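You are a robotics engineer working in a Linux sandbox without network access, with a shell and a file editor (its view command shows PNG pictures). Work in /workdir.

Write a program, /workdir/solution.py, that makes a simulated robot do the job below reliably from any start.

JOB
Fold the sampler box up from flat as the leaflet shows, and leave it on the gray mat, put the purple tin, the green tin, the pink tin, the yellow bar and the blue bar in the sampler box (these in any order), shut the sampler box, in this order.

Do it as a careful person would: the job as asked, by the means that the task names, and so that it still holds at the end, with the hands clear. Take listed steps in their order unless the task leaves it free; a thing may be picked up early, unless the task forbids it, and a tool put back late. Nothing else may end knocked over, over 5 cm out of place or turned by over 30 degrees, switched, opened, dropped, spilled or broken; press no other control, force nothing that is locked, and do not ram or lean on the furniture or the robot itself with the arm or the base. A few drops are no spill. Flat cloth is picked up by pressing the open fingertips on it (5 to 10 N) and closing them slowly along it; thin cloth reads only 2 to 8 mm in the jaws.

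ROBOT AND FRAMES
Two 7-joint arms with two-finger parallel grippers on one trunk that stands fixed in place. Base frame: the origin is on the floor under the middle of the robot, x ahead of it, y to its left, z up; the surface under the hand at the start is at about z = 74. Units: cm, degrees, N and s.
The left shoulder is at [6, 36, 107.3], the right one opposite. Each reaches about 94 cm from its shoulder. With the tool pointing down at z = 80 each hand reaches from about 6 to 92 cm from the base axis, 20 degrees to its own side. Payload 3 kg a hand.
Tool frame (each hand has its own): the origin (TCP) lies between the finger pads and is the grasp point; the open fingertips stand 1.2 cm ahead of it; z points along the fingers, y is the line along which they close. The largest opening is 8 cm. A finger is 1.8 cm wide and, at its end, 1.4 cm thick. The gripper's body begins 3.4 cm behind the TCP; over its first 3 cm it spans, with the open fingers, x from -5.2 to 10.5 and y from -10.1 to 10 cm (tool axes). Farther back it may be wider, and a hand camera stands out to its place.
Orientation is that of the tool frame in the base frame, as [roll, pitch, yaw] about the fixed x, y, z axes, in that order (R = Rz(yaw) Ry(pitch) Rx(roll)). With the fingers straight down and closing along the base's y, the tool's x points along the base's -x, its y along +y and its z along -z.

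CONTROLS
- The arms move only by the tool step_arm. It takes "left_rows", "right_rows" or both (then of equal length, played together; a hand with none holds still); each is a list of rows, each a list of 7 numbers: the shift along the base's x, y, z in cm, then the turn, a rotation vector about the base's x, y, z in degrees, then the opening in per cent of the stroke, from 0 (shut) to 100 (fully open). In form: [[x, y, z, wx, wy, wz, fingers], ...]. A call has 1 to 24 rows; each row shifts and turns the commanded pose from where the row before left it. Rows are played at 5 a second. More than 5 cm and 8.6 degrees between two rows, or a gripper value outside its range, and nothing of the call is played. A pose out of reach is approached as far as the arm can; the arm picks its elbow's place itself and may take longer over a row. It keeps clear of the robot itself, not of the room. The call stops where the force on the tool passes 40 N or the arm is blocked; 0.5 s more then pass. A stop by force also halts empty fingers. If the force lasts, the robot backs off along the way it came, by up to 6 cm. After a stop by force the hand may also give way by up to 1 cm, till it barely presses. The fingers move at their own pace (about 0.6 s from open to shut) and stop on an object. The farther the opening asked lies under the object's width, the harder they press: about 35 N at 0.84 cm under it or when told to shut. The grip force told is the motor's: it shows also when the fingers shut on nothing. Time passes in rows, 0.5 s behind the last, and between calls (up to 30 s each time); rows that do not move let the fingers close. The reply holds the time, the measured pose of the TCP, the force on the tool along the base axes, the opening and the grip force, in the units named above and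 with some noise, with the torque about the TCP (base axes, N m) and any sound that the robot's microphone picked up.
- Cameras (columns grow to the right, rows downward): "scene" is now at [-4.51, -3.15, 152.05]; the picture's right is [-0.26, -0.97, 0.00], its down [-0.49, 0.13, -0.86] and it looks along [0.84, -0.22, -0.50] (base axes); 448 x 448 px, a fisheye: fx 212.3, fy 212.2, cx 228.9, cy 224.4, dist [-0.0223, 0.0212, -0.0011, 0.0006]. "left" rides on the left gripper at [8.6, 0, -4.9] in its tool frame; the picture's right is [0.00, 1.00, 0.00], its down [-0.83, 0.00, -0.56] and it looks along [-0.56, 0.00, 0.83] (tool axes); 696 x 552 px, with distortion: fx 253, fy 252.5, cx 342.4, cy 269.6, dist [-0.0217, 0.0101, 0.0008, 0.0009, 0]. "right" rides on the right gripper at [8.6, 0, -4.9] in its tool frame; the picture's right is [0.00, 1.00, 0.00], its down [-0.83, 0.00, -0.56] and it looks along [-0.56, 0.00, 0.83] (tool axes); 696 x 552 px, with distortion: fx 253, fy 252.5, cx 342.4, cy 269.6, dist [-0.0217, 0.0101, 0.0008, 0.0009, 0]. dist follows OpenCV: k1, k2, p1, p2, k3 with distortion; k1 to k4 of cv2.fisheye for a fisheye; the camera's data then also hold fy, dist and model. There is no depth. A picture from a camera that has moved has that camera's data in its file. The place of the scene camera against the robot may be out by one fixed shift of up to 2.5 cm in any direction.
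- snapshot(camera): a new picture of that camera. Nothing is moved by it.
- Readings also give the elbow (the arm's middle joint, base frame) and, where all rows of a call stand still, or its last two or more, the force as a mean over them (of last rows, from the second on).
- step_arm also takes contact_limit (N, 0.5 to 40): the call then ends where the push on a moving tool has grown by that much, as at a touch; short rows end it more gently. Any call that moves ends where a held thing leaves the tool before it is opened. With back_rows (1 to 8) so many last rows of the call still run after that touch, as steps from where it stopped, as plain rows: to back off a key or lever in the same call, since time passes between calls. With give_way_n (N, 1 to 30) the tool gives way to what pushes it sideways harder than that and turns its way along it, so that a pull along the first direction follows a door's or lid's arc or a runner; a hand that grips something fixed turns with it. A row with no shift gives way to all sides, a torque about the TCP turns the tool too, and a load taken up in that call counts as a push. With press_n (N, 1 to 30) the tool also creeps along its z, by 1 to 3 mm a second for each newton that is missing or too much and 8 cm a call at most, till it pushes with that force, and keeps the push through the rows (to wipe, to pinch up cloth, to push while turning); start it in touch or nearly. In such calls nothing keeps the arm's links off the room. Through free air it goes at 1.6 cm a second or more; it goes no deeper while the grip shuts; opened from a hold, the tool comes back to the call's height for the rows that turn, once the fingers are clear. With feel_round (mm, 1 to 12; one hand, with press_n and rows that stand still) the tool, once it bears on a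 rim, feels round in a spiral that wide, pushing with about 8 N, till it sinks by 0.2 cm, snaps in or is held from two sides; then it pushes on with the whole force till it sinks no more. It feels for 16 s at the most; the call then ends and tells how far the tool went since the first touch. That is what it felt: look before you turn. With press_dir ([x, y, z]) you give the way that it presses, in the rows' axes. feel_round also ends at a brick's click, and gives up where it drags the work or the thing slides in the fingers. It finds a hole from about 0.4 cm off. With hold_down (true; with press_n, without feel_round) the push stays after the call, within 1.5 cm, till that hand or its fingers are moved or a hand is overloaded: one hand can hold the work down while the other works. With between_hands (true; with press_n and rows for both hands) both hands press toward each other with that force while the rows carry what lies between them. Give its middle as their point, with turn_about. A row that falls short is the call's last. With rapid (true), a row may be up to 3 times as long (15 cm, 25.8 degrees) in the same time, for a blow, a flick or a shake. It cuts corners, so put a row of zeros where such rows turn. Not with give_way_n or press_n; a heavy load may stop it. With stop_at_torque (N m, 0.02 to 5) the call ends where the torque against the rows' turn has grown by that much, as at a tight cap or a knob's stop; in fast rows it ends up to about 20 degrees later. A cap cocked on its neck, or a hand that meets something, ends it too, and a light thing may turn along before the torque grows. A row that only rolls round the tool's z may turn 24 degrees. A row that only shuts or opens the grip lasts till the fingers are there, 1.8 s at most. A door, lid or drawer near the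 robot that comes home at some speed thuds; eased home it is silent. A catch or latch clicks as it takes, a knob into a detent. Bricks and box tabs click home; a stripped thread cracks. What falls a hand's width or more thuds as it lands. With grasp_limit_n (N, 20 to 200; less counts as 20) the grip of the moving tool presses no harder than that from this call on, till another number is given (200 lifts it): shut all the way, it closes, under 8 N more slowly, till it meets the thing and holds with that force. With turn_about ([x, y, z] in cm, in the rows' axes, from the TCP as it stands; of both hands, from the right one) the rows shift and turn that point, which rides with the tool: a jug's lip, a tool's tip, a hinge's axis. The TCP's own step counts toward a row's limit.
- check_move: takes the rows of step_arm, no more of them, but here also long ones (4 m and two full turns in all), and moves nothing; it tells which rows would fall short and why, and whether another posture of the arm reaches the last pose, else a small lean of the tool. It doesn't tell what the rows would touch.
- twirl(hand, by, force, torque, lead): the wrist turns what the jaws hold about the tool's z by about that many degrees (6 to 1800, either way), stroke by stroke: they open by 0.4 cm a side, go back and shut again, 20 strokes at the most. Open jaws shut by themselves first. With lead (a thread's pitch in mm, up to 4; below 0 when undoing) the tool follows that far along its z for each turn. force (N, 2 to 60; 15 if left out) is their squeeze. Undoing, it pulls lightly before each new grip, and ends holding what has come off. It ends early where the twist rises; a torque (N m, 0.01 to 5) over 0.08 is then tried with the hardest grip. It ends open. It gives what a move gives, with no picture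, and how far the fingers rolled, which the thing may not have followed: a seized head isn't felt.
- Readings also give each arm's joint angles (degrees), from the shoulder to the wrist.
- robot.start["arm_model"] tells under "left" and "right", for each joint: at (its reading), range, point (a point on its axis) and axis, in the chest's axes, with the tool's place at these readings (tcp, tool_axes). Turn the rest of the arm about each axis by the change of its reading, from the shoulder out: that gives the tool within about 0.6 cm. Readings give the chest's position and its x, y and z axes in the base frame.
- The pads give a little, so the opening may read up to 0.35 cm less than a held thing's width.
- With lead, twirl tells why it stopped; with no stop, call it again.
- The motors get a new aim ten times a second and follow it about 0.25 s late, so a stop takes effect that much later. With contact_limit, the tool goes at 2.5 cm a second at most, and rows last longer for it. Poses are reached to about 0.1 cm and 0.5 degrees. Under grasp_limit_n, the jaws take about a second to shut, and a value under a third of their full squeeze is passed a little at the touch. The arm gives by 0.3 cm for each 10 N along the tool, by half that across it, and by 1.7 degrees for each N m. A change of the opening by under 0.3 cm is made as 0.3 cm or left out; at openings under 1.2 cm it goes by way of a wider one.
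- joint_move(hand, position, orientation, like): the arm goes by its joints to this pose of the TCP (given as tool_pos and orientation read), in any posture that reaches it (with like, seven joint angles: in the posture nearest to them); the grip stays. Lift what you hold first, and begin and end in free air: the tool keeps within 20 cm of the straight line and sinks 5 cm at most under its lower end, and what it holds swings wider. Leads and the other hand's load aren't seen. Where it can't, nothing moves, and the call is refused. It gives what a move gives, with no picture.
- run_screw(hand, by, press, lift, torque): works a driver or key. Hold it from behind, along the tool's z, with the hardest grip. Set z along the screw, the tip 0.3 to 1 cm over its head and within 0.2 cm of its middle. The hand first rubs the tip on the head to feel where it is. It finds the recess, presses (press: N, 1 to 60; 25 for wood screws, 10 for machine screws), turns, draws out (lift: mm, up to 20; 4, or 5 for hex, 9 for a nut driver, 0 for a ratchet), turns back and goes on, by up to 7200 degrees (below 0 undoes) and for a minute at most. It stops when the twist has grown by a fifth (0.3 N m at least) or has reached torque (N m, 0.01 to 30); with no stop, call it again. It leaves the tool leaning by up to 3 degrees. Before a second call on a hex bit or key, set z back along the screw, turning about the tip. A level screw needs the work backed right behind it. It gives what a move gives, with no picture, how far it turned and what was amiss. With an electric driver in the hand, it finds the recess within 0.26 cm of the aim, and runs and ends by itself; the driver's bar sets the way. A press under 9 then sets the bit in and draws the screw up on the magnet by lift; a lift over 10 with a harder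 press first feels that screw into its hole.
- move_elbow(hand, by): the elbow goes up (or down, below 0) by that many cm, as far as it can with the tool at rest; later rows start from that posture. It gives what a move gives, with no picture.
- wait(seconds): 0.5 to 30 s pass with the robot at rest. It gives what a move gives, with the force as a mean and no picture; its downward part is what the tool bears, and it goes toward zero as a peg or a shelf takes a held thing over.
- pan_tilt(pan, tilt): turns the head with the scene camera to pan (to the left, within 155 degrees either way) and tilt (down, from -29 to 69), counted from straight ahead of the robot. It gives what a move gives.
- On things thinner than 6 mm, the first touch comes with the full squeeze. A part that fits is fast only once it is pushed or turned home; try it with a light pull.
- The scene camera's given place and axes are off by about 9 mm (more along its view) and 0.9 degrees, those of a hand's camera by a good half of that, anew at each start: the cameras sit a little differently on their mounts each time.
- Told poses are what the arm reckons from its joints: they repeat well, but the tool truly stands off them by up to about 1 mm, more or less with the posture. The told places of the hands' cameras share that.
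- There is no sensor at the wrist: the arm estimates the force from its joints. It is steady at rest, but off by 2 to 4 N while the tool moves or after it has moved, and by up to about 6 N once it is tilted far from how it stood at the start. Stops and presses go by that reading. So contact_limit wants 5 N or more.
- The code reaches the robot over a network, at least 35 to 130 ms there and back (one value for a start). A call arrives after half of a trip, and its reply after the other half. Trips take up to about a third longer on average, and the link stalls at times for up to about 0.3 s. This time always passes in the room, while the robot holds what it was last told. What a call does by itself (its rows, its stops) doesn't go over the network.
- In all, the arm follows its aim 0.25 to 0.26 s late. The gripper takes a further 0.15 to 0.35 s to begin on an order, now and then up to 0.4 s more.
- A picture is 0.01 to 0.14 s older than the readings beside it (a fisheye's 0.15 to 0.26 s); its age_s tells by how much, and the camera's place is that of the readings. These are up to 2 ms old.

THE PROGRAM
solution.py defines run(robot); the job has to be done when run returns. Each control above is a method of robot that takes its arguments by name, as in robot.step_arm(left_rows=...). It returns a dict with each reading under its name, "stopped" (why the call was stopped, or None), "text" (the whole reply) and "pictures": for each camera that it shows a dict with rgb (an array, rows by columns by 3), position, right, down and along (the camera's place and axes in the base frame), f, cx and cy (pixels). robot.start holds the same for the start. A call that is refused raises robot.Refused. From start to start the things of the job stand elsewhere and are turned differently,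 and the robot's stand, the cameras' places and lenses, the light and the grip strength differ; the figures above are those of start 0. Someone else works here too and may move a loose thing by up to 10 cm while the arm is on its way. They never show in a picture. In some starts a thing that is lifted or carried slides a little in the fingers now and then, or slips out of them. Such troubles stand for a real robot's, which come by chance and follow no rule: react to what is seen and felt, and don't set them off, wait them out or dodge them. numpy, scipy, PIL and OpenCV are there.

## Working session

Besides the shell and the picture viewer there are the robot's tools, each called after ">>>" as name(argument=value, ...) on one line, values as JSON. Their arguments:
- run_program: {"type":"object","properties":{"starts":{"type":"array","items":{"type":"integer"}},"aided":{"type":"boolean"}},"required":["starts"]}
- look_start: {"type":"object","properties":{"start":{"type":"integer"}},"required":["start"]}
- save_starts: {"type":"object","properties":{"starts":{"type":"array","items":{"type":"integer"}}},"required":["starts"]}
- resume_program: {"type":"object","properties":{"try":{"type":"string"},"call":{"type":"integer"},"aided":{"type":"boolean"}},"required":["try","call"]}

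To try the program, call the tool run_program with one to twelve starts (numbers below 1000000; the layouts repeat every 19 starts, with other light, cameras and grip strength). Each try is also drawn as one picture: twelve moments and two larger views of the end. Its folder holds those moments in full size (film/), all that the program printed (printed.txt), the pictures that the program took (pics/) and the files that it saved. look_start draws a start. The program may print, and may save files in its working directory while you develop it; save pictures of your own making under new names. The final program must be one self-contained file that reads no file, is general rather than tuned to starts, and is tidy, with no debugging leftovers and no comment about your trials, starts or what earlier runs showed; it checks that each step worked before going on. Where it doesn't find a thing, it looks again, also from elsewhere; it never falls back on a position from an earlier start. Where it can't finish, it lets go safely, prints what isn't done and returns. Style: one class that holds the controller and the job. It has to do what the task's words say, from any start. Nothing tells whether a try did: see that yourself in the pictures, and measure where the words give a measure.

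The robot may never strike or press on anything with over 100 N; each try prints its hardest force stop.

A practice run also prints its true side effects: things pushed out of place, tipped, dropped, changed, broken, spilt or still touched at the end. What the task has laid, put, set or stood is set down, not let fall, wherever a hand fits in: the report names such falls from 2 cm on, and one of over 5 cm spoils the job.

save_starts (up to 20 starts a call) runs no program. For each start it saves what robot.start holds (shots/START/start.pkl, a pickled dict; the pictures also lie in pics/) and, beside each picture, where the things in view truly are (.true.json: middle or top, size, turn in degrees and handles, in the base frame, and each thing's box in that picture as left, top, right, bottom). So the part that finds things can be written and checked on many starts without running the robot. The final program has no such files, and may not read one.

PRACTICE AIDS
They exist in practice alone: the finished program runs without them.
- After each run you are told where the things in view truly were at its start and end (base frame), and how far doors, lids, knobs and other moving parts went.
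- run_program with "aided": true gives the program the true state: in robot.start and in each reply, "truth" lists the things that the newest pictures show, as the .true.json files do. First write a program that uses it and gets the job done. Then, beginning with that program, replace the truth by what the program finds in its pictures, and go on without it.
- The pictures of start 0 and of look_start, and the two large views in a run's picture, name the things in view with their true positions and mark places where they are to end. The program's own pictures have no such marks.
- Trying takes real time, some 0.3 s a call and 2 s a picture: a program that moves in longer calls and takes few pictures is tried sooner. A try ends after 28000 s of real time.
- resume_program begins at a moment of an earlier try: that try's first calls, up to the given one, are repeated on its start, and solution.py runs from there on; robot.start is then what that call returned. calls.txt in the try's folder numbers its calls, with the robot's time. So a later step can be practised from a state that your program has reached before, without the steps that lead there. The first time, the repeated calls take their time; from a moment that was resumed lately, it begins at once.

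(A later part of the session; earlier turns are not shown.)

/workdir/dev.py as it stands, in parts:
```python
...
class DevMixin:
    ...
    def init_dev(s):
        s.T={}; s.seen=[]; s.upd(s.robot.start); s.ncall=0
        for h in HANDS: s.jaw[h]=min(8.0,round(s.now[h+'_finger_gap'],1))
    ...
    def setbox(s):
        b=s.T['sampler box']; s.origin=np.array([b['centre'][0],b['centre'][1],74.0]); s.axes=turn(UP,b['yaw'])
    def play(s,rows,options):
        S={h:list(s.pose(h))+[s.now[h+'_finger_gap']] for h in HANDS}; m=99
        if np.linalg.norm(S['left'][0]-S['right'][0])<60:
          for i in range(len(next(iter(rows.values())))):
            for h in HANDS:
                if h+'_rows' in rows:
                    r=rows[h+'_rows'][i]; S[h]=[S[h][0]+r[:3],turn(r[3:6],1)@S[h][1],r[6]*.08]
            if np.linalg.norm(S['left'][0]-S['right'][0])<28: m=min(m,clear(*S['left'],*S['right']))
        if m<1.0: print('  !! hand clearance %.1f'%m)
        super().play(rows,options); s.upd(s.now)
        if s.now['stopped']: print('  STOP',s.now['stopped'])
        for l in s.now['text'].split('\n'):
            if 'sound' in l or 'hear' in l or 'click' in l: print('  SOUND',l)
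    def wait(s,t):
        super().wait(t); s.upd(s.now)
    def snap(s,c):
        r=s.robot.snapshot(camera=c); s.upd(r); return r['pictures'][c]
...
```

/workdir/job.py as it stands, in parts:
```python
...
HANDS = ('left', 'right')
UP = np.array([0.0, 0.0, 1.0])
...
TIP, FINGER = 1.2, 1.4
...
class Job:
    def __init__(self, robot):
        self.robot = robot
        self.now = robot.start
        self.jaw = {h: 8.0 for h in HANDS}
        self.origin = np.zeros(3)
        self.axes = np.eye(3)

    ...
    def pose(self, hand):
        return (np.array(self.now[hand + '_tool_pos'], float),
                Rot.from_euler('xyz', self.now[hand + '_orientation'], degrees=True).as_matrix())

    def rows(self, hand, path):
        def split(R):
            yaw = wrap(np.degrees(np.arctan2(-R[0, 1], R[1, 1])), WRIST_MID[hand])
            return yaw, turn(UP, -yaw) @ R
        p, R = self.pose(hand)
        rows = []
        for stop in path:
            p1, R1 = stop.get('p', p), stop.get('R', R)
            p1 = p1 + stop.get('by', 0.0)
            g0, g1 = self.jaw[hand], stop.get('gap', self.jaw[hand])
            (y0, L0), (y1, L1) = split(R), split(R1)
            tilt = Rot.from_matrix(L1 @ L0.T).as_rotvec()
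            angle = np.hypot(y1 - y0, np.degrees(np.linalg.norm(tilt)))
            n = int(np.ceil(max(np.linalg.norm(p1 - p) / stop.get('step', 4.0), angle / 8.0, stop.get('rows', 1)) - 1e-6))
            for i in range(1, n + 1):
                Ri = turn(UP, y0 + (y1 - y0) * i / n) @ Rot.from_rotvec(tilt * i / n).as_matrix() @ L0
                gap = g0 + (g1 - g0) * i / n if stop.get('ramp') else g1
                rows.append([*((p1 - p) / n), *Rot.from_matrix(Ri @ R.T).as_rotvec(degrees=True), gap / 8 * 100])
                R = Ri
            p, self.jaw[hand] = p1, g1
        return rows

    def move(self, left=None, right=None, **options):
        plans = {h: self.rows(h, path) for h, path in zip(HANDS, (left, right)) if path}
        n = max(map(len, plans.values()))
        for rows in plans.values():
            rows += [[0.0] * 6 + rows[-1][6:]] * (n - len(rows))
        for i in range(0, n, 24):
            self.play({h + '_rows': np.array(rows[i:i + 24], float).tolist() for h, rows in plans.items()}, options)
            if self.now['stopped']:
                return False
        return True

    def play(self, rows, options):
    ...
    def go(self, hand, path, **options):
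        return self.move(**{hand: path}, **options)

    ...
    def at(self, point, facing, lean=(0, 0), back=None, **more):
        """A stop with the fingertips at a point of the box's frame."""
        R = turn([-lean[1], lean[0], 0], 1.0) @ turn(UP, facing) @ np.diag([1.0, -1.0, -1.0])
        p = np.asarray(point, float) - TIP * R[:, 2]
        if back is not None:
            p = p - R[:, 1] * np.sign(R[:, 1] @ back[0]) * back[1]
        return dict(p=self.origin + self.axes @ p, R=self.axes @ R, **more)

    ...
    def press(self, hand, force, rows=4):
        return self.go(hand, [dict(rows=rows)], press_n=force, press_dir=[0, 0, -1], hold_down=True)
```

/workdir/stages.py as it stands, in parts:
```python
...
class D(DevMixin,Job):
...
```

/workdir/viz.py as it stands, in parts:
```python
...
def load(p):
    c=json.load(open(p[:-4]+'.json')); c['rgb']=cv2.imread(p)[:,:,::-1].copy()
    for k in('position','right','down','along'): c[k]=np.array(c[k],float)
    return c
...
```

View /workdir/runs/031_start8/film.png

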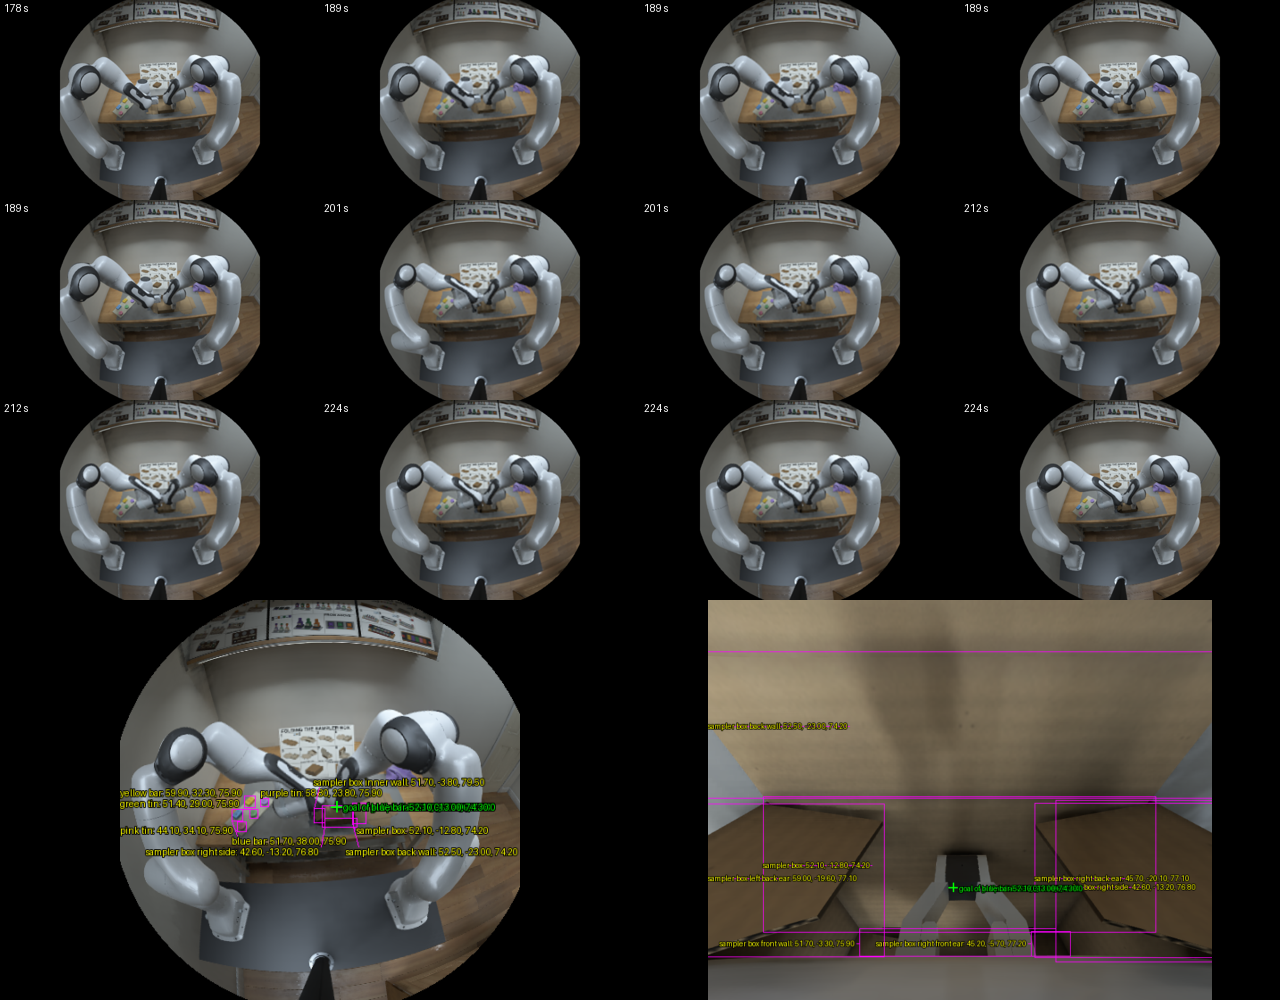

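View /workdir/pics/leaf009.png

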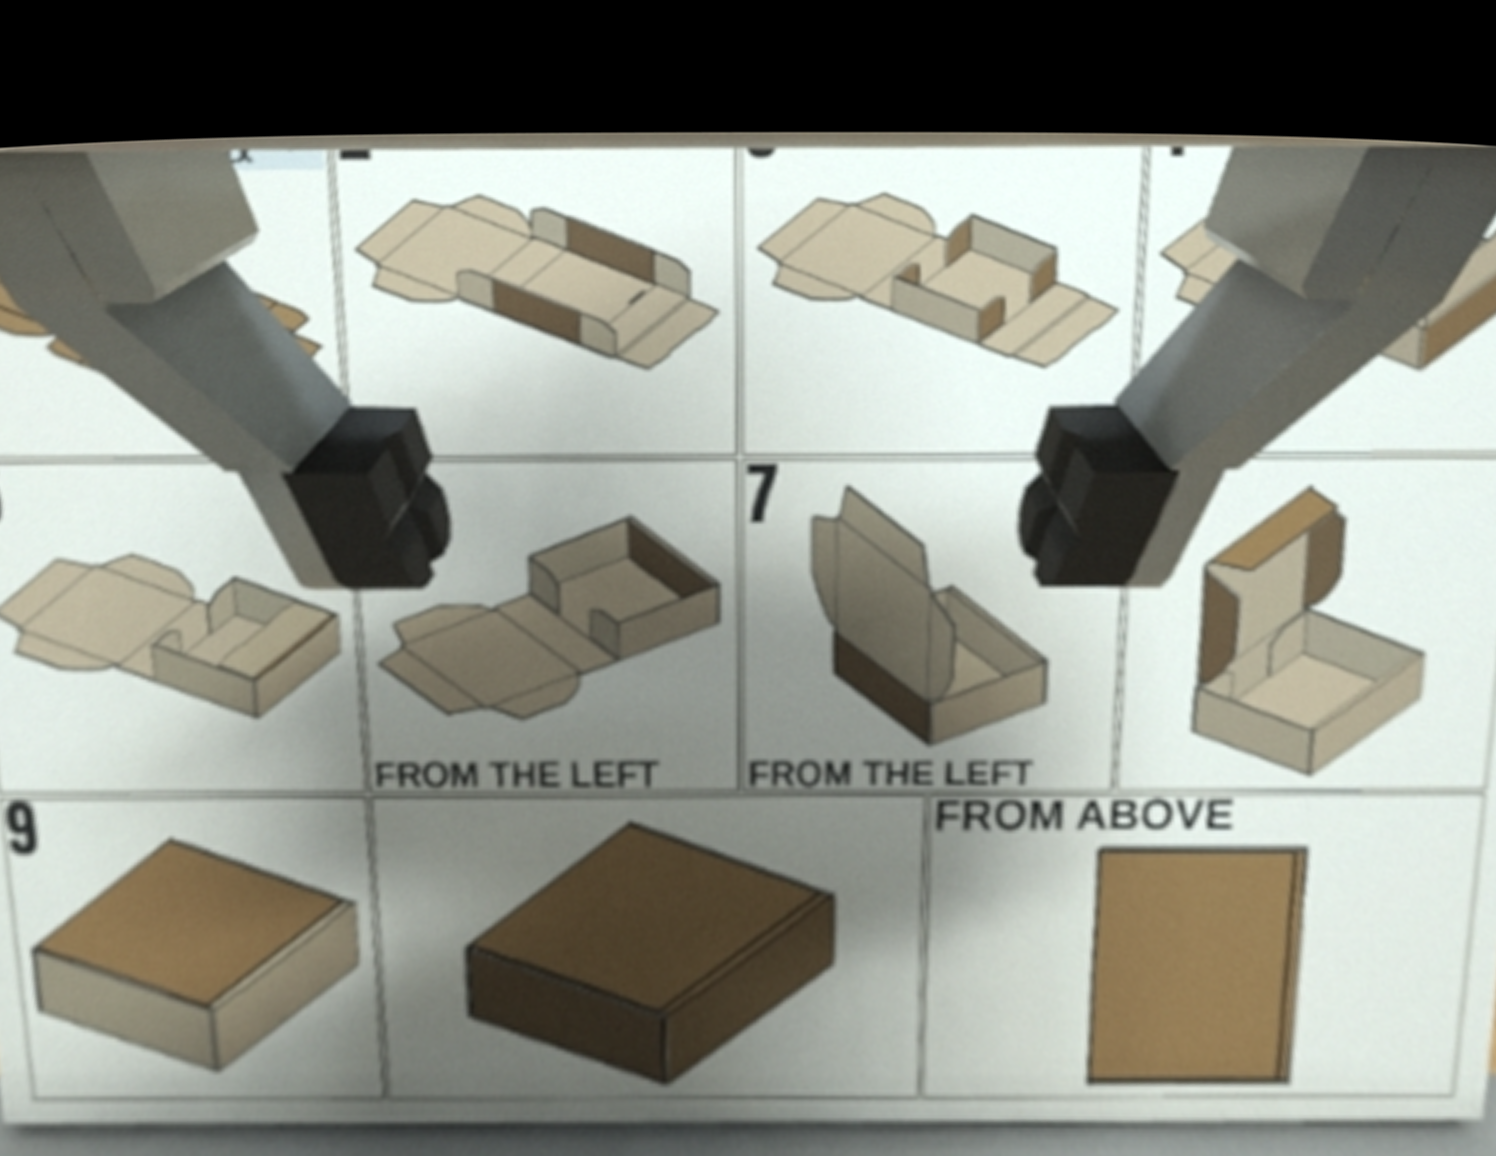

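```bash
cd /workdir && for r in 026 027 028 029 030; do echo == $r; cat runs/${r}_start8/printed.txt | cut -c1-150; done; cat runs/029_start8/solution.py; python3 -c "
import json
d=json.load(open('shots/8/pics/000_scene.true.json')) if __import__('os').path.exists('shots/8/pics/000_scene.true.json') else None
print(d if d is None else [t for t in (d if isinstance(d,list) else d['things']) if 'sampler box' in t['name']][:5])
"; ls shots/8 shots/8/pics
```

```text
== 026
15 t=184 box 0.0 0.0 0.2 y182 t0| L 5.0 -19.3 2.0 F -3 -2 0 g0.0 | FW=2 IW=21 RFE=89? WT=6
30 t=186 box 0.0 0.0 0.2 y182 t0| L 5.0 -18.0 4.4 F -2 -2 -1 g0.0 | FW=12 IW=28 RFE=89 WT=10
45 t=188 box 0.0 0.0 0.2 y182 t0| L 5.0 -16.4 6.7 F -1 -0 -0 g0.0 | FW=25 IW=30 RFE=89 WT=11
60 t=189 box -0.1 0.0 0.2 y182 t0| L 5.0 -14.3 8.4 F 0 -2 -1 g0.0 | FW=40 IW=30 RFE=89 WT=11
f t=191 box -0.1 0.0 0.2 y182 t0| L 5.0 -11.4 8.8 F -3 -1 3 g0.0 | FW=47 IW=44 RFE=89 WT=16
f t=192 box -0.1 0.0 0.2 y182 t0| L 5.0 -9.9 8.5 F -3 -2 1 g3.0 | FW=64 IW=52 RFE=89 WT=17
f t=193 box -0.1 0.0 0.2 y182 t0| L 5.1 -8.9 7.8 F -0 -1 2 g6.0 | FW=83 IW=48 RFE=89 WT=14
f t=195 box -0.1 0.0 0.2 y182 t0| L 5.0 -8.0 6.5 F -1 -3 0 g7.0 | FW=90 IW=55 RFE=90 WT=18
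  !! hand clearance 0.7
f t=196 box -0.1 0.0 0.2 y182 t0| L 5.0 -7.1 5.0 F -3 -1 2 g7.0 | FW=90 IW=76 RFE=91 WT=21
  !! hand clearance 0.6
f t=197 box -0.1 0.0 0.2 y182 t0| L 5.0 -6.8 3.6 F -1 1 1 g6.0 | FW=90 IW=101 RFE=91 WT=19
== 027
  !! hand clearance 0.0
f t=199 box -0.0 -0.1 0.2 y182 t0| L 5.1 -6.2 2.8 F -2 4 1 g4.1 | FW=87 IW=118 RFE=89 WT=17
  !! hand clearance 0.0
f t=201 box -0.0 -0.1 0.2 y182 t0| L 5.0 -6.4 2.5 F -0 3 2 g2.8 | FW=90 IW=129 RFE=90 WT=16
  !! hand clearance 0.0
f t=202 box -0.0 -0.1 0.2 y182 t0| L 4.9 -6.7 2.6 F -2 5 2 g2.0 | FW=90 IW=132 RFE=90 WT=24
  !! hand clearance 0.0
f t=204 box 0.1 -0.2 0.2 y182 t0| L 5.0 -7.1 2.6 F -4 5 2 g1.4 | FW=90 IW=128 RFE=90 WT=38
  !! hand clearance 0.0
f t=206 box 0.1 -0.2 0.2 y182 t0| L 5.0 -7.3 2.6 F -4 5 2 g0.9 | FW=90 IW=126 RFE=90 WT=49
  !! hand clearance 0.0
shut t=207 box 0.1 -0.2 0.2 y182 t0| L 5.0 -7.4 2.6 F -4 5 2 g0.7 | FW=90 IW=124 RFE=90 WT=55
[23.78, 20.7, 129.98]
right_tool_pos: [52.0, -15.94, 75.98]
right_orientation: [-180.0, 0.2, -87.9]
right_contact_force: [-3.2, 1.0, 20.5]
right_mean force: [-2.53, 1.05, 20.62]
right_still pressing with: 20
right_torque: [-0.09, -0.32, -0.06]
right_finger_gap: 0.0
right_gripper_force: 28.5
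right_joint angles: [26.5, 28.8, -2.4, 134.5, 4.7, 16.7, -72.1]
right_elbow: [26.21, -26.27, 130.98]
left joints allow a turn about the tool's z of: [180.0, -40.0]
chest position: [-0.04, 0.02, 107.29]
chest axes: [[1.0, 0.0, 0.0003], [0.0, 1.0, -0.0001], [-0.0003, 0.0001, 1.0]]
head pan, tilt: [-5.0, 49.9]
  !! hand clearance 0.0
down t=209 box 0.1 -0.2 0.2 y182 t0| L 5.0 -7.4 2.5 F 0 -1 11 g0.7 | FW=90 IW=123 RFE=90 WT=56
  !! hand clearance 0.0
open t=211 box 0.1 -0.2 0.2 y182 t0| L 5.0 -7.4 2.6 F -2 5 2 g1.7 | FW=90 IW=120 RFE=90 WT=49
  !! hand clearance 0.0
open t=213 box 0.1 -0.2 0.2 y182 t0| L 5.0 -7.4 2.6 F -1 4 2 g4.0 | FW=88 IW=110 RFE=90 WT=41
== 028
  !! hand clearance 0.2
off t=215 box -0.0 -0.6 0.2 y182 t0| L 4.9 -7.2 2.5 F -2 3 2 g4.0 | FW=88 IW=104 LFE=89 RFE=89 RS=88 WT=40
near t=218 box -0.0 -0.1 0.2 y182 t0| L 5.0 -7.1 2.6 F -1 2 1 g1.2 | FW=90 IW=123 LFE=90 RFE=90 RS=88 WT=48
1.6 t=219 box -0.0 -0.1 0.2 y182 t0| L 5.0 -7.1 1.7 F -1 -1 5 g1.1 | FW=90 IW=123 LFE=90 RFE=90 RS=88 WT=50
1.2 t=221 box 0.0 0.0 0.2 y182 t0| L 5.0 -7.0 1.2 F -3 -0 5 g1.1 | FW=90 IW=123 LFE=90 RFE=90 RS=88 WT=52
0.9 t=222 box 0.0 0.0 0.2 y182 t0| L 5.0 -7.0 1.2 F -1 -1 12 g1.1 | FW=90 IW=122 LFE=90 RFE=90 RS=88 WT=52
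0.6 t=224 box 0.0 0.0 0.2 y182 t0| L 5.0 -7.0 1.2 F 4 -4 26 g1.2 | FW=90 IW=116 LFE=90 RFE=90 RS=88 WT=58
shut t=226 box -0.1 0.3 0.2 y182 t0| L 4.9 -7.0 1.2 F 1 -3 24 g0.8 | FW=90 IW=120 LFE=90 RFE=90 RS=88 WT=60
open t=228 box 0.0 0.0 0.2 y182 t0| L 4.8 -6.9 1.3 F -1 1 4 g4.0 | FW=89 IW=109 LFE=90 RFE=90 RS=87 WT=48
up t=230 box 0.2 0.2 0.2 y183 t0| L 5.1 -7.2 6.1 F -1 2 1 g3.9 | FW=66 IW=77 LFE=88 RFE=88 RS=85 WT=33
end t=230 box 0.2 0.2 0.2 y183 t0| L 5.1 -7.2 6.1 F -1 2 1 g3.9 | FW=66 IW=77 LFE=87 RFE=87 RS=85 WT=33
== 029
  !! hand clearance 0.2
off t=215 box 0.1 -0.7 0.2 y182 t0| L 4.9 -7.2 2.5 F -2 2 1 g4.0 | FW=87 IW=103 RFE=89 RS=88 WT=40
  STOP stopped in row 11 (left hand): the held thing left the tool; the commanded pose is now the measured one
near t=218 box -0.1 -0.2 0.2 y182 t0| L 5.0 -7.4 1.5 F 1 2 2 g0.8 | FW=90 IW=124 RFE=90 RS=88 WT=54
touch t=219 box -0.1 0.0 0.2 y182 t0| L 5.0 -7.2 1.4 F 1 -1 8 g0.8 | FW=90 IW=122 RFE=90 RS=88 WT=56
0 t=220 box -0.1 0.0 0.2 y182 t0| L 4.9 -7.2 1.2 F -1 -1 6 g0.8 | FW=90 IW=122 RFE=90 RS=88 WT=57
1 t=222 box -0.1 0.0 0.2 y182 t0| L 4.9 -7.2 1.2 F 1 -2 13 g0.8 | FW=90 IW=122 RFE=90 RS=88 WT=57
2 t=223 box -0.1 0.0 0.2 y182 t0| L 4.9 -7.2 1.2 F 3 -4 17 g0.8 | FW=90 IW=121 RFE=90 RS=88 WT=58
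3 t=225 box -0.1 0.0 0.2 y182 t0| L 4.9 -7.2 1.2 F 4 -5 22 g0.8 | FW=90 IW=120 RFE=90 RS=88 WT=59
4 t=226 box -0.1 0.0 0.2 y182 t0| L 4.9 -7.2 1.1 F 6 -7 28 g0.9 | FW=90 IW=114 RFE=90 RS=88 WT=64
5 t=227 box -0.2 0.1 0.2 y182 t0| L 4.8 -7.1 1.1 F 5 -4 32 g0.9 | FW=90 IW=107 RFE=90 RS=89 WT=72
6 t=229 box -0.2 0.1 0.2 y182 t0| L 4.8 -7.1 1.1 F 6 -5 35 g0.9 | FW=90 IW=107 RFE=90 RS=89 WT=72
shut t=231 box -0.2 0.2 0.2 y182 t0| L 4.8 -7.0 1.1 F 4 -3 35 g0.8 | FW=90 IW=106 RFE=90 RS=89 WT=75
open t=233 box -0.2 0.2 0.2 y182 t0| L 4.8 -7.0 1.1 F 0 1 2 g4.0 | FW=90 IW=108 RFE=90 RS=88 WT=71
end t=233 box -0.2 0.2 0.2 y182 t0| L 4.8 -7.0 1.1 F 0 1 2 g4.0 | FW=90 IW=108 LFE=90 RFE=90 RS=88 WT=71
== 030
up t=236 box 0.3 -0.2 0.2 y183 t0| L 5.2 -7.5 6.5 F -4 0 -2 g4.0 | FW=52 IW=71 RFE=88 RS=82 WT=40
['stopped', 'text', 'clock', "left joints allow a turn about the tool's z of", 'chest position', 'chest axes', 'head pan, tilt', 'truth', 'pictures']
wait t=241 box 0.3 -0.2 0.2 y183 t0| L 5.2 -7.5 6.5 F -4 0 -2 g4.0 | FW=52 IW=71 RFE=88 RS=82 WT=40
touch t=245 box 0.3 -0.3 0.2 y183 t0| L -0.0 -7.2 6.2 F 1 1 5 g0.0 | FW=52 IW=75 LS=85 RFE=91 RS=85 WT=40
0 t=247 box 0.3 -0.3 0.2 y183 t0| L 0.0 -7.2 5.9 F 1 2 5 g0.0 | FW=52 IW=78 LS=88 RFE=93 RS=88 WT=40
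1 t=248 box 0.2 -0.3 0.2 y183 t0| L -0.0 -7.2 5.7 F 2 1 6 g0.0 | FW=52 IW=80 LS=90 RFE=94 RS=89 WT=40
2 t=250 box 0.2 -0.3 0.2 y182 t0| L -0.0 -7.1 5.7 F 3 -0 11 g0.0 | FW=52 IW=80 LS=90 RFE=97 RS=89 WT=40
3 t=251 box 0.2 -0.3 0.2 y182 t0| L -0.0 -7.1 5.7 F 2 1 14 g0.0 | FW=52 IW=80 LS=90 RFE=99 RS=89 WT=40
4 t=252 box 0.2 -0.3 0.2 y182 t0| L 0.0 -7.0 5.7 F 4 -0 20 g0.0 | FW=53 IW=82 LS=90 RFE=104 RS=89 WT=38
5 t=254 box 0.2 -0.3 0.2 y182 t0| L -0.0 -7.0 5.6 F 5 1 24 g0.0 | FW=54 IW=83 LS=90 RFE=110 RS=90 WT=37
6 t=255 box 0.2 -0.3 0.2 y182 t0| L -0.0 -6.9 5.6 F 7 0 28 g0.0 | FW=55 IW=85 LS=90 RFE=117 RS=90 WT=35
7 t=256 box 0.2 -0.3 0.2 y182 t0| L -0.0 -6.8 5.6 F 8 1 32 g0.0 | FW=56 IW=86 LS=90 RFE=124 RS=90 WT=33
up t=258 box 0.2 -0.6 0.2 y183 t0| L 0.0 -7.3 11.0 F -0 2 -1 g0.0 | FW=52 IW=74 LS=82 RFE=100 RS=90? WT=36
  STOP stopped in row 24 (right hand): the force on the tool passed its limit at 43 N (the readings are from after the stop); the commanded pose is no
end t=267 box -3.3 -1.4 0.2 y165 t0| L 0.0 -25.0 19.9 F -3 3 -0 g0.0 | FW=51 IW=74 LS=88 RFE=100 RS=76 WT=36?
import sys
sys.path.insert(0,'/workdir')
from stages import *
def run(robot):
    s=D(robot); s.init_dev(); s.snap('scene'); s.snap('left'); s.setbox()
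    u=heading(-90); O=('FW','WT','IW','LFE','RFE','RS','LS')
    def st(t): s.st(t,hands=['left'],only=O)
    at=lambda a,b,z,lean=0,**k: s.at((5,-7.56-(a+b)/2,z),0,(0,-lean),gap=b-a,ramp=True,**k)
    s.go('right',[dict(by=UP*8,step=2),s.at((0,16,12),90)]); st('off'); s.setbox()
    s.go('left',[at(-2.5,.15,1.6,rows=5),at(-.75,.15,1.6,rows=4),dict(rows=3)]); st('near')
    s.go('left',[at(-.75,.15,1.2,step=.2),dict(rows=2)]); st('touch')
    for i in range(7):
        ok=s.go('left',[dict(by=-UP*.25,rows=2),dict(rows=2)]); st(i)
        if s.now['left_contact_force'][2]>32 or not ok: break
    s.snap('left')
    s.go('left',[dict(gap=0,rows=6)],grasp_limit_n=30); st('shut')
    s.go('left',[dict(gap=4,rows=4)]); st('open')
    s.snap('left'); s.snap('right'); st('end')
[{'name': 'sampler box', 'centre': [58.5, -7.8, 74.2], 'size': [18.2, 15.1, 0.2], 'yaw': 174.0, 'tilt': 0, 'foot_top_z': [74.0, 74.3], 'box': [224, 250, 260, 283]}, {'name': 'sampler box inside', 'top': [58.5, -7.9, 74.3], 'size': [15.6, 11.6], 'yaw': 174.0}, {'name': 'sampler box back wall', 'centre': [57.3, -17.9, 74.2], 'moves': 'turns', 'axis': [-0.99, 0.11, 0.0], 'pivot': [57.6, -15.3, 74.2], 'now': -0.0, 'shut_open': [90.0, 0.0], 'box': [259, 252, 272, 284]}, {'name': 'sampler box right side', 'centre': [46.8, -6.4, 74.2], 'moves': 'turns', 'axis': [0.11, 0.99, 0.0], 'pivot': [49.4, -6.7, 74.2], 'now': -0.0, 'shut_open': [90.0, 0.0], 'box': [224, 281, 259, 294]}, {'name': 'sampler box right back ear', 'centre': [45.7, -16.5, 74.2], 'handles': [[45.8, -18.8, 74.2]], 'moves': 'turns', 'axis': [-0.99, 0.11, 0.0], 'pivot': [45.9, -13.7, 74.2], 'now': 0.0, 'shut_open': [90.0, 0.0], 'box': [259, 284, 272, 294]}]
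shots/8:
pics
start.pkl

shots/8/pics:
000_left.json
000_left.png
000_left.true.json
000_right.json
000_right.png
000_right.true.json
000_scene.json
000_scene.png
000_scene.true.json
```

```bash
cd /workdir && python3 -c "
import json,glob,numpy as np
seen={}
for f in sorted(glob.glob('shots/8/pics/*.true.json')):
    d=json.load(open(f))
    for t in (d if isinstance(d,list) else d['things']): seen[t['name']]=t
b=seen['sampler box']; c=np.array(b['centre']); a=np.radians(b['yaw']); R=np.array([[np.cos(a),-np.sin(a),0],[np.sin(a),np.cos(a),0],[0,0,1]])
for n,t in seen.items():
    if 'sampler' in n or 'goal' in n:
        l=lambda p: np.round(R.T@(np.array(p)-c),1).tolist()
        print(n,{k:(l(v) if k in('centre','pivot','top') else [l(x) for x in v] if k=='handles' else v) for k,v in t.items() if k not in('box','name','axis','moves')})
"
```

```text
sampler box {'centre': [0.0, 0.0, 0.0], 'size': [18.2, 15.1, 0.2], 'yaw': 174.0, 'tilt': 0, 'foot_top_z': [74.0, 74.3]}
sampler box inside {'top': [-0.0, 0.1, 0.1], 'size': [15.6, 11.6], 'yaw': 174.0}
sampler box back wall {'centre': [0.1, 10.2, 0.0], 'pivot': [0.1, 7.6, 0.0], 'now': -0.0, 'shut_open': [90.0, 0.0]}
sampler box right side {'centre': [11.8, -0.2, 0.0], 'pivot': [9.2, -0.1, 0.0], 'now': -0.0, 'shut_open': [90.0, 0.0]}
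sampler box right back ear {'centre': [11.8, 10.0, 0.0], 'handles': [[11.5, 12.3, 0.0]], 'pivot': [11.9, 7.2, 0.0], 'now': 0.0, 'shut_open': [90.0, 0.0]}
sampler box left side {'centre': [-11.8, 0.1, 0.0], 'pivot': [-9.1, 0.1, 0.0], 'now': -0.0, 'shut_open': [90.0, 0.0]}
sampler box front wall {'centre': [-0.0, -10.3, 0.0], 'pivot': [-0.0, -7.5, 0.0], 'now': -0.0, 'shut_open': [90.0, 0.0]}
sampler box left back ear {'centre': [-11.6, 10.2, 0.0], 'handles': [[-10.6, 12.4, 0.0]], 'pivot': [-11.7, 7.3, 0.0], 'now': 0.0, 'shut_open': [90.0, 0.0]}
sampler box lid {'centre': [0.2, 19.9, 0.0], 'pivot': [0.2, 12.8, 0.0], 'now': 0.0, 'shut_open': [90.0, 0.0]}
```

View /workdir/pics/bl020.png

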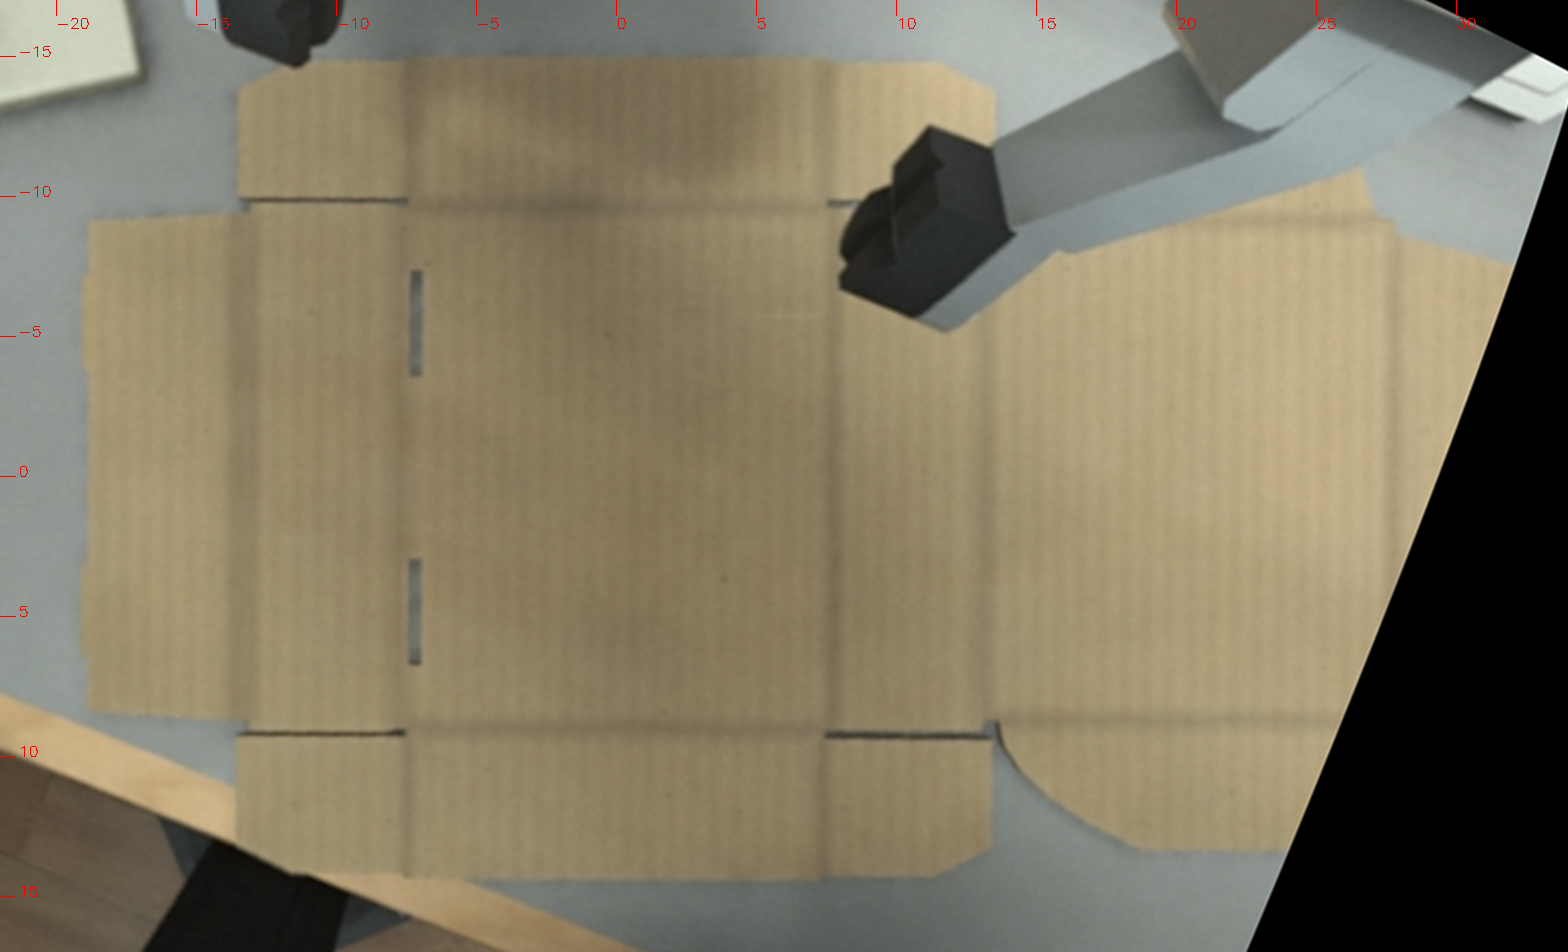

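```bash
cd /workdir && python3 - <<'E'
import re
s=open('job.py').read()
s=s.replace("""        self.jaw = {h: 8.0 for h in HANDS}
""","""        self.jaw = {h: 8.0 for h in HANDS}
        self.aim = {}
""")
s=s.replace("def rows(self, hand, path):","def rows(self, hand, path, onward=False):")
s=s.replace("""        p, R = self.pose(hand)
        rows = []
""","""        p, R = self.aim[hand] if onward and hand in self.aim else self.pose(hand)
        rows = []
""")
s=s.replace("""            p, self.jaw[hand] = p1, g1
        return rows
""","""            p, self.jaw[hand] = p1, g1
        self.aim[hand] = p, R
        return rows
""")
s=s.replace("def move(self, left=None, right=None, **options):","def move(self, left=None, right=None, onward=False, **options):")
s=s.replace("self.rows(h, path) for","self.rows(h, path, onward) for")
s=s.replace("""            if self.now['stopped']:
                return False
""","""            if self.now['stopped']:
                self.aim = {}
                return False
""")
open('job.py','w').write(s)
s=open('dev.py').read()
s=s.replace("""            if 'sound' in l or 'hear' in l or 'click' in l: print('  SOUND',l)""","""            if 'sound' in l or 'hear' in l or 'click' in l: print('  SOUND',l)
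            elif 'short' in l or 'reach' in l or 'robot' in l: print('  NOTE',l[:260])""")
open('dev.py','w').write(s)
E
cat > solution.py <<'E'
import sys
sys.path.insert(0,'/workdir')
from stages import *
def run(robot):
    s=D(robot); s.init_dev(); s.snap('scene'); s.snap('left'); s.setbox()
    O=('FW','WT','IW','LFE','RFE','RS','LS'); X=5.8
    def st(t): s.st(t,hands=['left'],only=O)
    Y=np.array([0,1.,0])
    lead=lambda y,z,g,lean,**k: s.at((X,-7.56-y,z),0,(0,-lean),back=(Y,FINGER+g/2),gap=g,ramp=True,**k)
    trail=lambda y,z,g,lean,**k: s.at((X,-7.56-y,z),0,(0,-lean),back=(-Y,FINGER+g/2),gap=g,ramp=True,**k)
    pads=lambda a,b,z,lean=0,**k: s.at((X,-7.56-(a+b)/2,z),0,(0,-lean),gap=b-a,ramp=True,**k)
    s.jaw['left']=.7
    for lean in (35,25,15):
        r=robot.check_move(left_rows=np.array(s.rows('left',[trail(-1.35,6.1,.7,lean)])).tolist()); print(lean,r['text'][:400])
    s.aim={}
    X=7.0
    for w in [trail(y,z,.7,35,step=.25) for y,z in((-.9,6.7),(-1.25,6.1),(-1.4,5.6))]:
        s.go('left',[w],onward=True); st('a')
    s.go('right',[dict(by=UP*1.5,step=.5),s.at((0,13,6),90,step=2)]); st('off')
    for w in [trail(y,z,.7,35,step=.25) for y,z in((-1.45,5.2),(-1.45,4.9),(-1.45,4.6),(-1.45,4.4))]:
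        s.go('left',[w],onward=True); st('b')
        if s.now['left_contact_force'][2]>27: break
    s.snap('right')
    s.wait(4); st('held')
E
```

```text
(no output)
```

>>> resume_program(try="031_start8", call=88, aided=true)

```text
start 8: the program ran to its end; ended at 211 s after 15 calls; force stops 0; side effects: sampler inner is still touched; picture: runs/032_start8/film.png
truly, at the start (base frame, cm): sampler box middle [58.5, -7.8, 74.2], turned 174.0 degrees; gray mat top [57.1, -6.0, 74.0], turned -90.0 degrees; purple tin middle [58.8, 23.8, 75.9], turned -125.0 degrees; sampler box inside top [58.5, -7.9, 74.3], turned 174.0 degrees; green tin middle [51.4, 29.0, 75.9], turned -125.0 degrees; pink tin middle [44.1, 34.1, 75.9], turned -125.0 degrees; yellow bar middle [59.9, 32.3, 75.9], turned -125.0 degrees; blue bar middle [51.7, 38.0, 75.9], turned -125.0 degrees; cream prep board middle [53.6, 32.0, 74.5], turned -125.0 degrees; sampler box back wall middle [57.3, -17.9, 74.2], turned to -0.0 degrees (shut 90.0, open 0.0); sampler box right side middle [46.8, -6.4, 74.2], turned to -0.0 degrees (shut 90.0, open 0.0); sampler box right back ear middle [45.7, -16.5, 74.2], turned to 0.0 degrees (shut 90.0, open 0.0); sampler box left side middle [70.2, -9.1, 74.2], turned to -0.0 degrees (shut 90.0, open 0.0); sampler box front wall middle [59.6, 2.4, 74.2], turned to -0.0 degrees (shut 90.0, open 0.0); sampler box left back ear middle [69.0, -19.2, 74.2], turned to 0.0 degrees (shut 90.0, open 0.0); sampler box lid middle [56.2, -27.6, 74.2], turned to 0.0 degrees (shut 90.0, open 0.0)
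truly, at the end (base frame, cm): sampler box middle [51.8, -9.3, 74.2], turned -178.0 degrees; purple tin middle [58.8, 23.8, 75.9], turned -125.0 degrees; sampler box inside top [51.8, -9.5, 74.3], turned -178.0 degrees; green tin middle [51.4, 29.0, 75.9], turned -125.0 degrees; pink tin middle [44.1, 34.1, 75.9], turned -125.0 degrees; yellow bar middle [59.9, 32.3, 75.9], turned -125.0 degrees; blue bar middle [51.7, 38.0, 75.9], turned -125.0 degrees; sampler box right front ear middle [45.3, -2.3, 76.8], turned to 89.9 degrees (shut 90.0, open 0.0); sampler box wall top middle [51.5, -1.9, 79.4], turned to 98.1 degrees (shut 90.0, open 0.0); sampler box back wall middle [52.1, -19.5, 74.2], turned to -0.1 degrees (shut 90.0, open 0.0); sampler box inner wall middle [51.6, -4.3, 77.8], turned to 29.5 degrees (shut 90.0, open 0.0); sampler box front wall middle [51.5, -1.7, 76.8], turned to 88.4 degrees (shut 90.0, open 0.0); sampler box right side middle [42.6, -9.7, 76.8], turned to 90.2 degrees (shut 90.0, open 0.0); sampler box right back ear middle [45.8, -16.5, 76.8], turned to 96.0 degrees (shut 90.0, open 0.0); sampler box lid middle [52.5, -29.3, 74.2], turned to -0.0 degrees (shut 90.0, open 0.0); sampler box left back ear middle [58.3, -16.1, 76.8], turned to 94.3 degrees (shut 90.0, open 0.0)
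truly, parts that move: sampler box back wall turns from 90 (shut) to 0 (open) degrees: -0 at the start, -0.2 to -0 on the way, -0.1 at the end; sampler box right side turns from 90 (shut) to 0 (open) degrees: -0 at the start, -0 to 90.2 on the way, 90.2 at the end; sampler box right back ear turns from 90 (shut) to 0 (open) degrees: 0 at the start, 0 to 96.3 on the way, 96 at the end; sampler box left side turns from 90 (shut) to 0 (open) degrees: -0 at the start, -0 to 88.1 on the way, 88.1 at the end; sampler box front wall turns from 90 (shut) to 0 (open) degrees: -0 at the start, -0 to 90.5 on the way, 88.4 at the end; sampler box left back ear turns from 90 (shut) to 0 (open) degrees: 0 at the start, 0 to 98.6 on the way, 94.3 at the end; sampler box lid turns from 90 (shut) to 0 (open) degrees: 0 at the start, 0 to 0 on the way, -0 at the end; sampler box inner wall turns from 90 (shut) to 0 (open) degrees: 29.5 at the start, 29.2 to 38.7 on the way, 29.5 at the end
35 left hand would fall short: row 1 (row 1: the arm would meet the other arm; short by 1.0 cm and 0.0 degrees; no clear posture reaches the last pose from here; it does with the tool turned by [-15.0, -1.0, 0.0] degrees about the base axes)
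25 left hand would fall short: row 1, 2 (row 1: the arm would meet the other arm; short by 0.7 cm and 3.0 degrees; no clear posture reaches the last pose from here; it does with the tool turned by [-11.0, 9.0, -4.0] degrees about the base axes)
15 left hand would fall short: row 1, 2, 3 (row 1: the arm would meet the other arm; short by 0.6 cm and 5.0 degrees; no clear posture reaches the last pose from here; it does with the tool turned by [-11.0, 10.0, -3.0] degrees about the base axes)
a t=198 box 0.0 0.0 0.2 y182 t0| L 6.1 -6.2 7.9 F -2 -0 1 g0.6 | FW=90 IW=31 LS=88 RFE=90 RS=88 WT=12
a t=199 box 0.0 0.0 0.2 y182 t0| L 6.1 -5.8 7.4 F -3 1 4 g0.6 | FW=90 IW=38 LS=88 RFE=90 RS=88 WT=15
a t=200 box -0.0 -0.1 0.2 y182 t0| L 6.1 -5.7 7.2 F -2 -2 14 g0.5 | FW=90 IW=39 LS=88 RFE=91 RS=88 WT=18
off t=202 box 0.0 0.0 0.2 y182 t0| L 6.0 -5.7 7.2 F -2 -2 14 g0.5 | FW=90 IW=38 LS=88? RFE=91 RS=88 WT=20
b t=203 box 0.0 0.0 0.2 y182 t0| L 6.1 -5.6 7.0 F -1 0 20 g0.5 | FW=90 IW=37 LS=88? RFE=92 RS=88 WT=26
b t=205 box 0.0 0.0 0.2 y182 t0| L 6.1 -5.6 6.7 F -2 2 18 g0.5 | FW=88 IW=32 LS=88? RFE=92 RS=84 WT=57
b t=206 box 0.0 0.0 0.2 y182 t0| L 6.1 -5.6 6.5 F -1 3 22 g0.5 | FW=88 IW=29 LS=88? RFE=93 RS=86 WT=69
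b t=206 box 0.0 0.0 0.2 y182 t0| L 6.1 -5.5 6.1 F -2 5 17 g0.5 | FW=88 IW=30 LS=88? RFE=90 RS=90 WT=98
held t=211 box -0.0 -0.1 0.2 y182 t0| L 6.0 -5.5 6.1 F -3 5 16 g0.5 | FW=88 IW=30 LFE=90 LS=88? RFE=90 RS=90 WT=98
```

```bash
cd /workdir && tail -4 runs/032_start8/calls.txt
cat > solution.py <<'E'
import sys
sys.path.insert(0,'/workdir')
from stages import *
def run(robot):
    s=D(robot); s.init_dev(); s.snap('scene'); s.snap('left'); s.snap('right'); s.setbox()
    O=('FW','WT','IW','LFE','RFE','RS','LS'); X=5.8
    def st(t): s.st(t,hands=['left'],only=O)
    Y=np.array([0,1.,0])
    trail=lambda y,z,g,lean,**k: s.at((X,-7.56-y,z),0,(0,-lean),back=(-Y,FINGER+g/2),gap=g,ramp=True,**k)
    pads=lambda a,b,z,lean=0,**k: s.at((X,-7.56-(a+b)/2,z),0,(0,-lean),gap=b-a,ramp=True,**k)
    s.jaw['left']=.7
    s.go('right',[s.at((0,16,5),90,(0,15),gap=8),s.at((0,16,1.3),90,(0,15),step=2),s.at((0,16,.7),90,(0,15),step=.4)]); s.press('right',15); st('hold')
    for w in [trail(-1.5,6.0,.7,35,step=.3),pads(-3.9,-3.2,6.5,0,step=.5),pads(-4.2,.7,6.6,0,rows=5),pads(-4.2,.5,5.4,step=.5),pads(-3.8,.25,3.9,step=.5),pads(-2.6,.2,2.7,step=.5),pads(-1.5,.2,2.3,step=.3),pads(-.75,.15,2.1,rows=3)]:
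        s.go('left',[w],onward=True); st('b')
    s.go('left',[dict(gap=0,rows=6)],grasp_limit_n=25); st('shut')
    for i in range(3):
        s.go('left',[dict(by=-UP*.3,rows=3)],onward=True); st('down')
    s.go('left',[dict(gap=4,rows=4)]); st('open')
    s.go('left',[dict(by=UP*7,step=2)]); st('up'); s.snap('left'); s.snap('right'); s.wait(5); st('later')
E
```

```text
100 205.6 s step_arm
101 206.4 s step_arm
102 206.4 s snapshot
103 211.1 s wait
```

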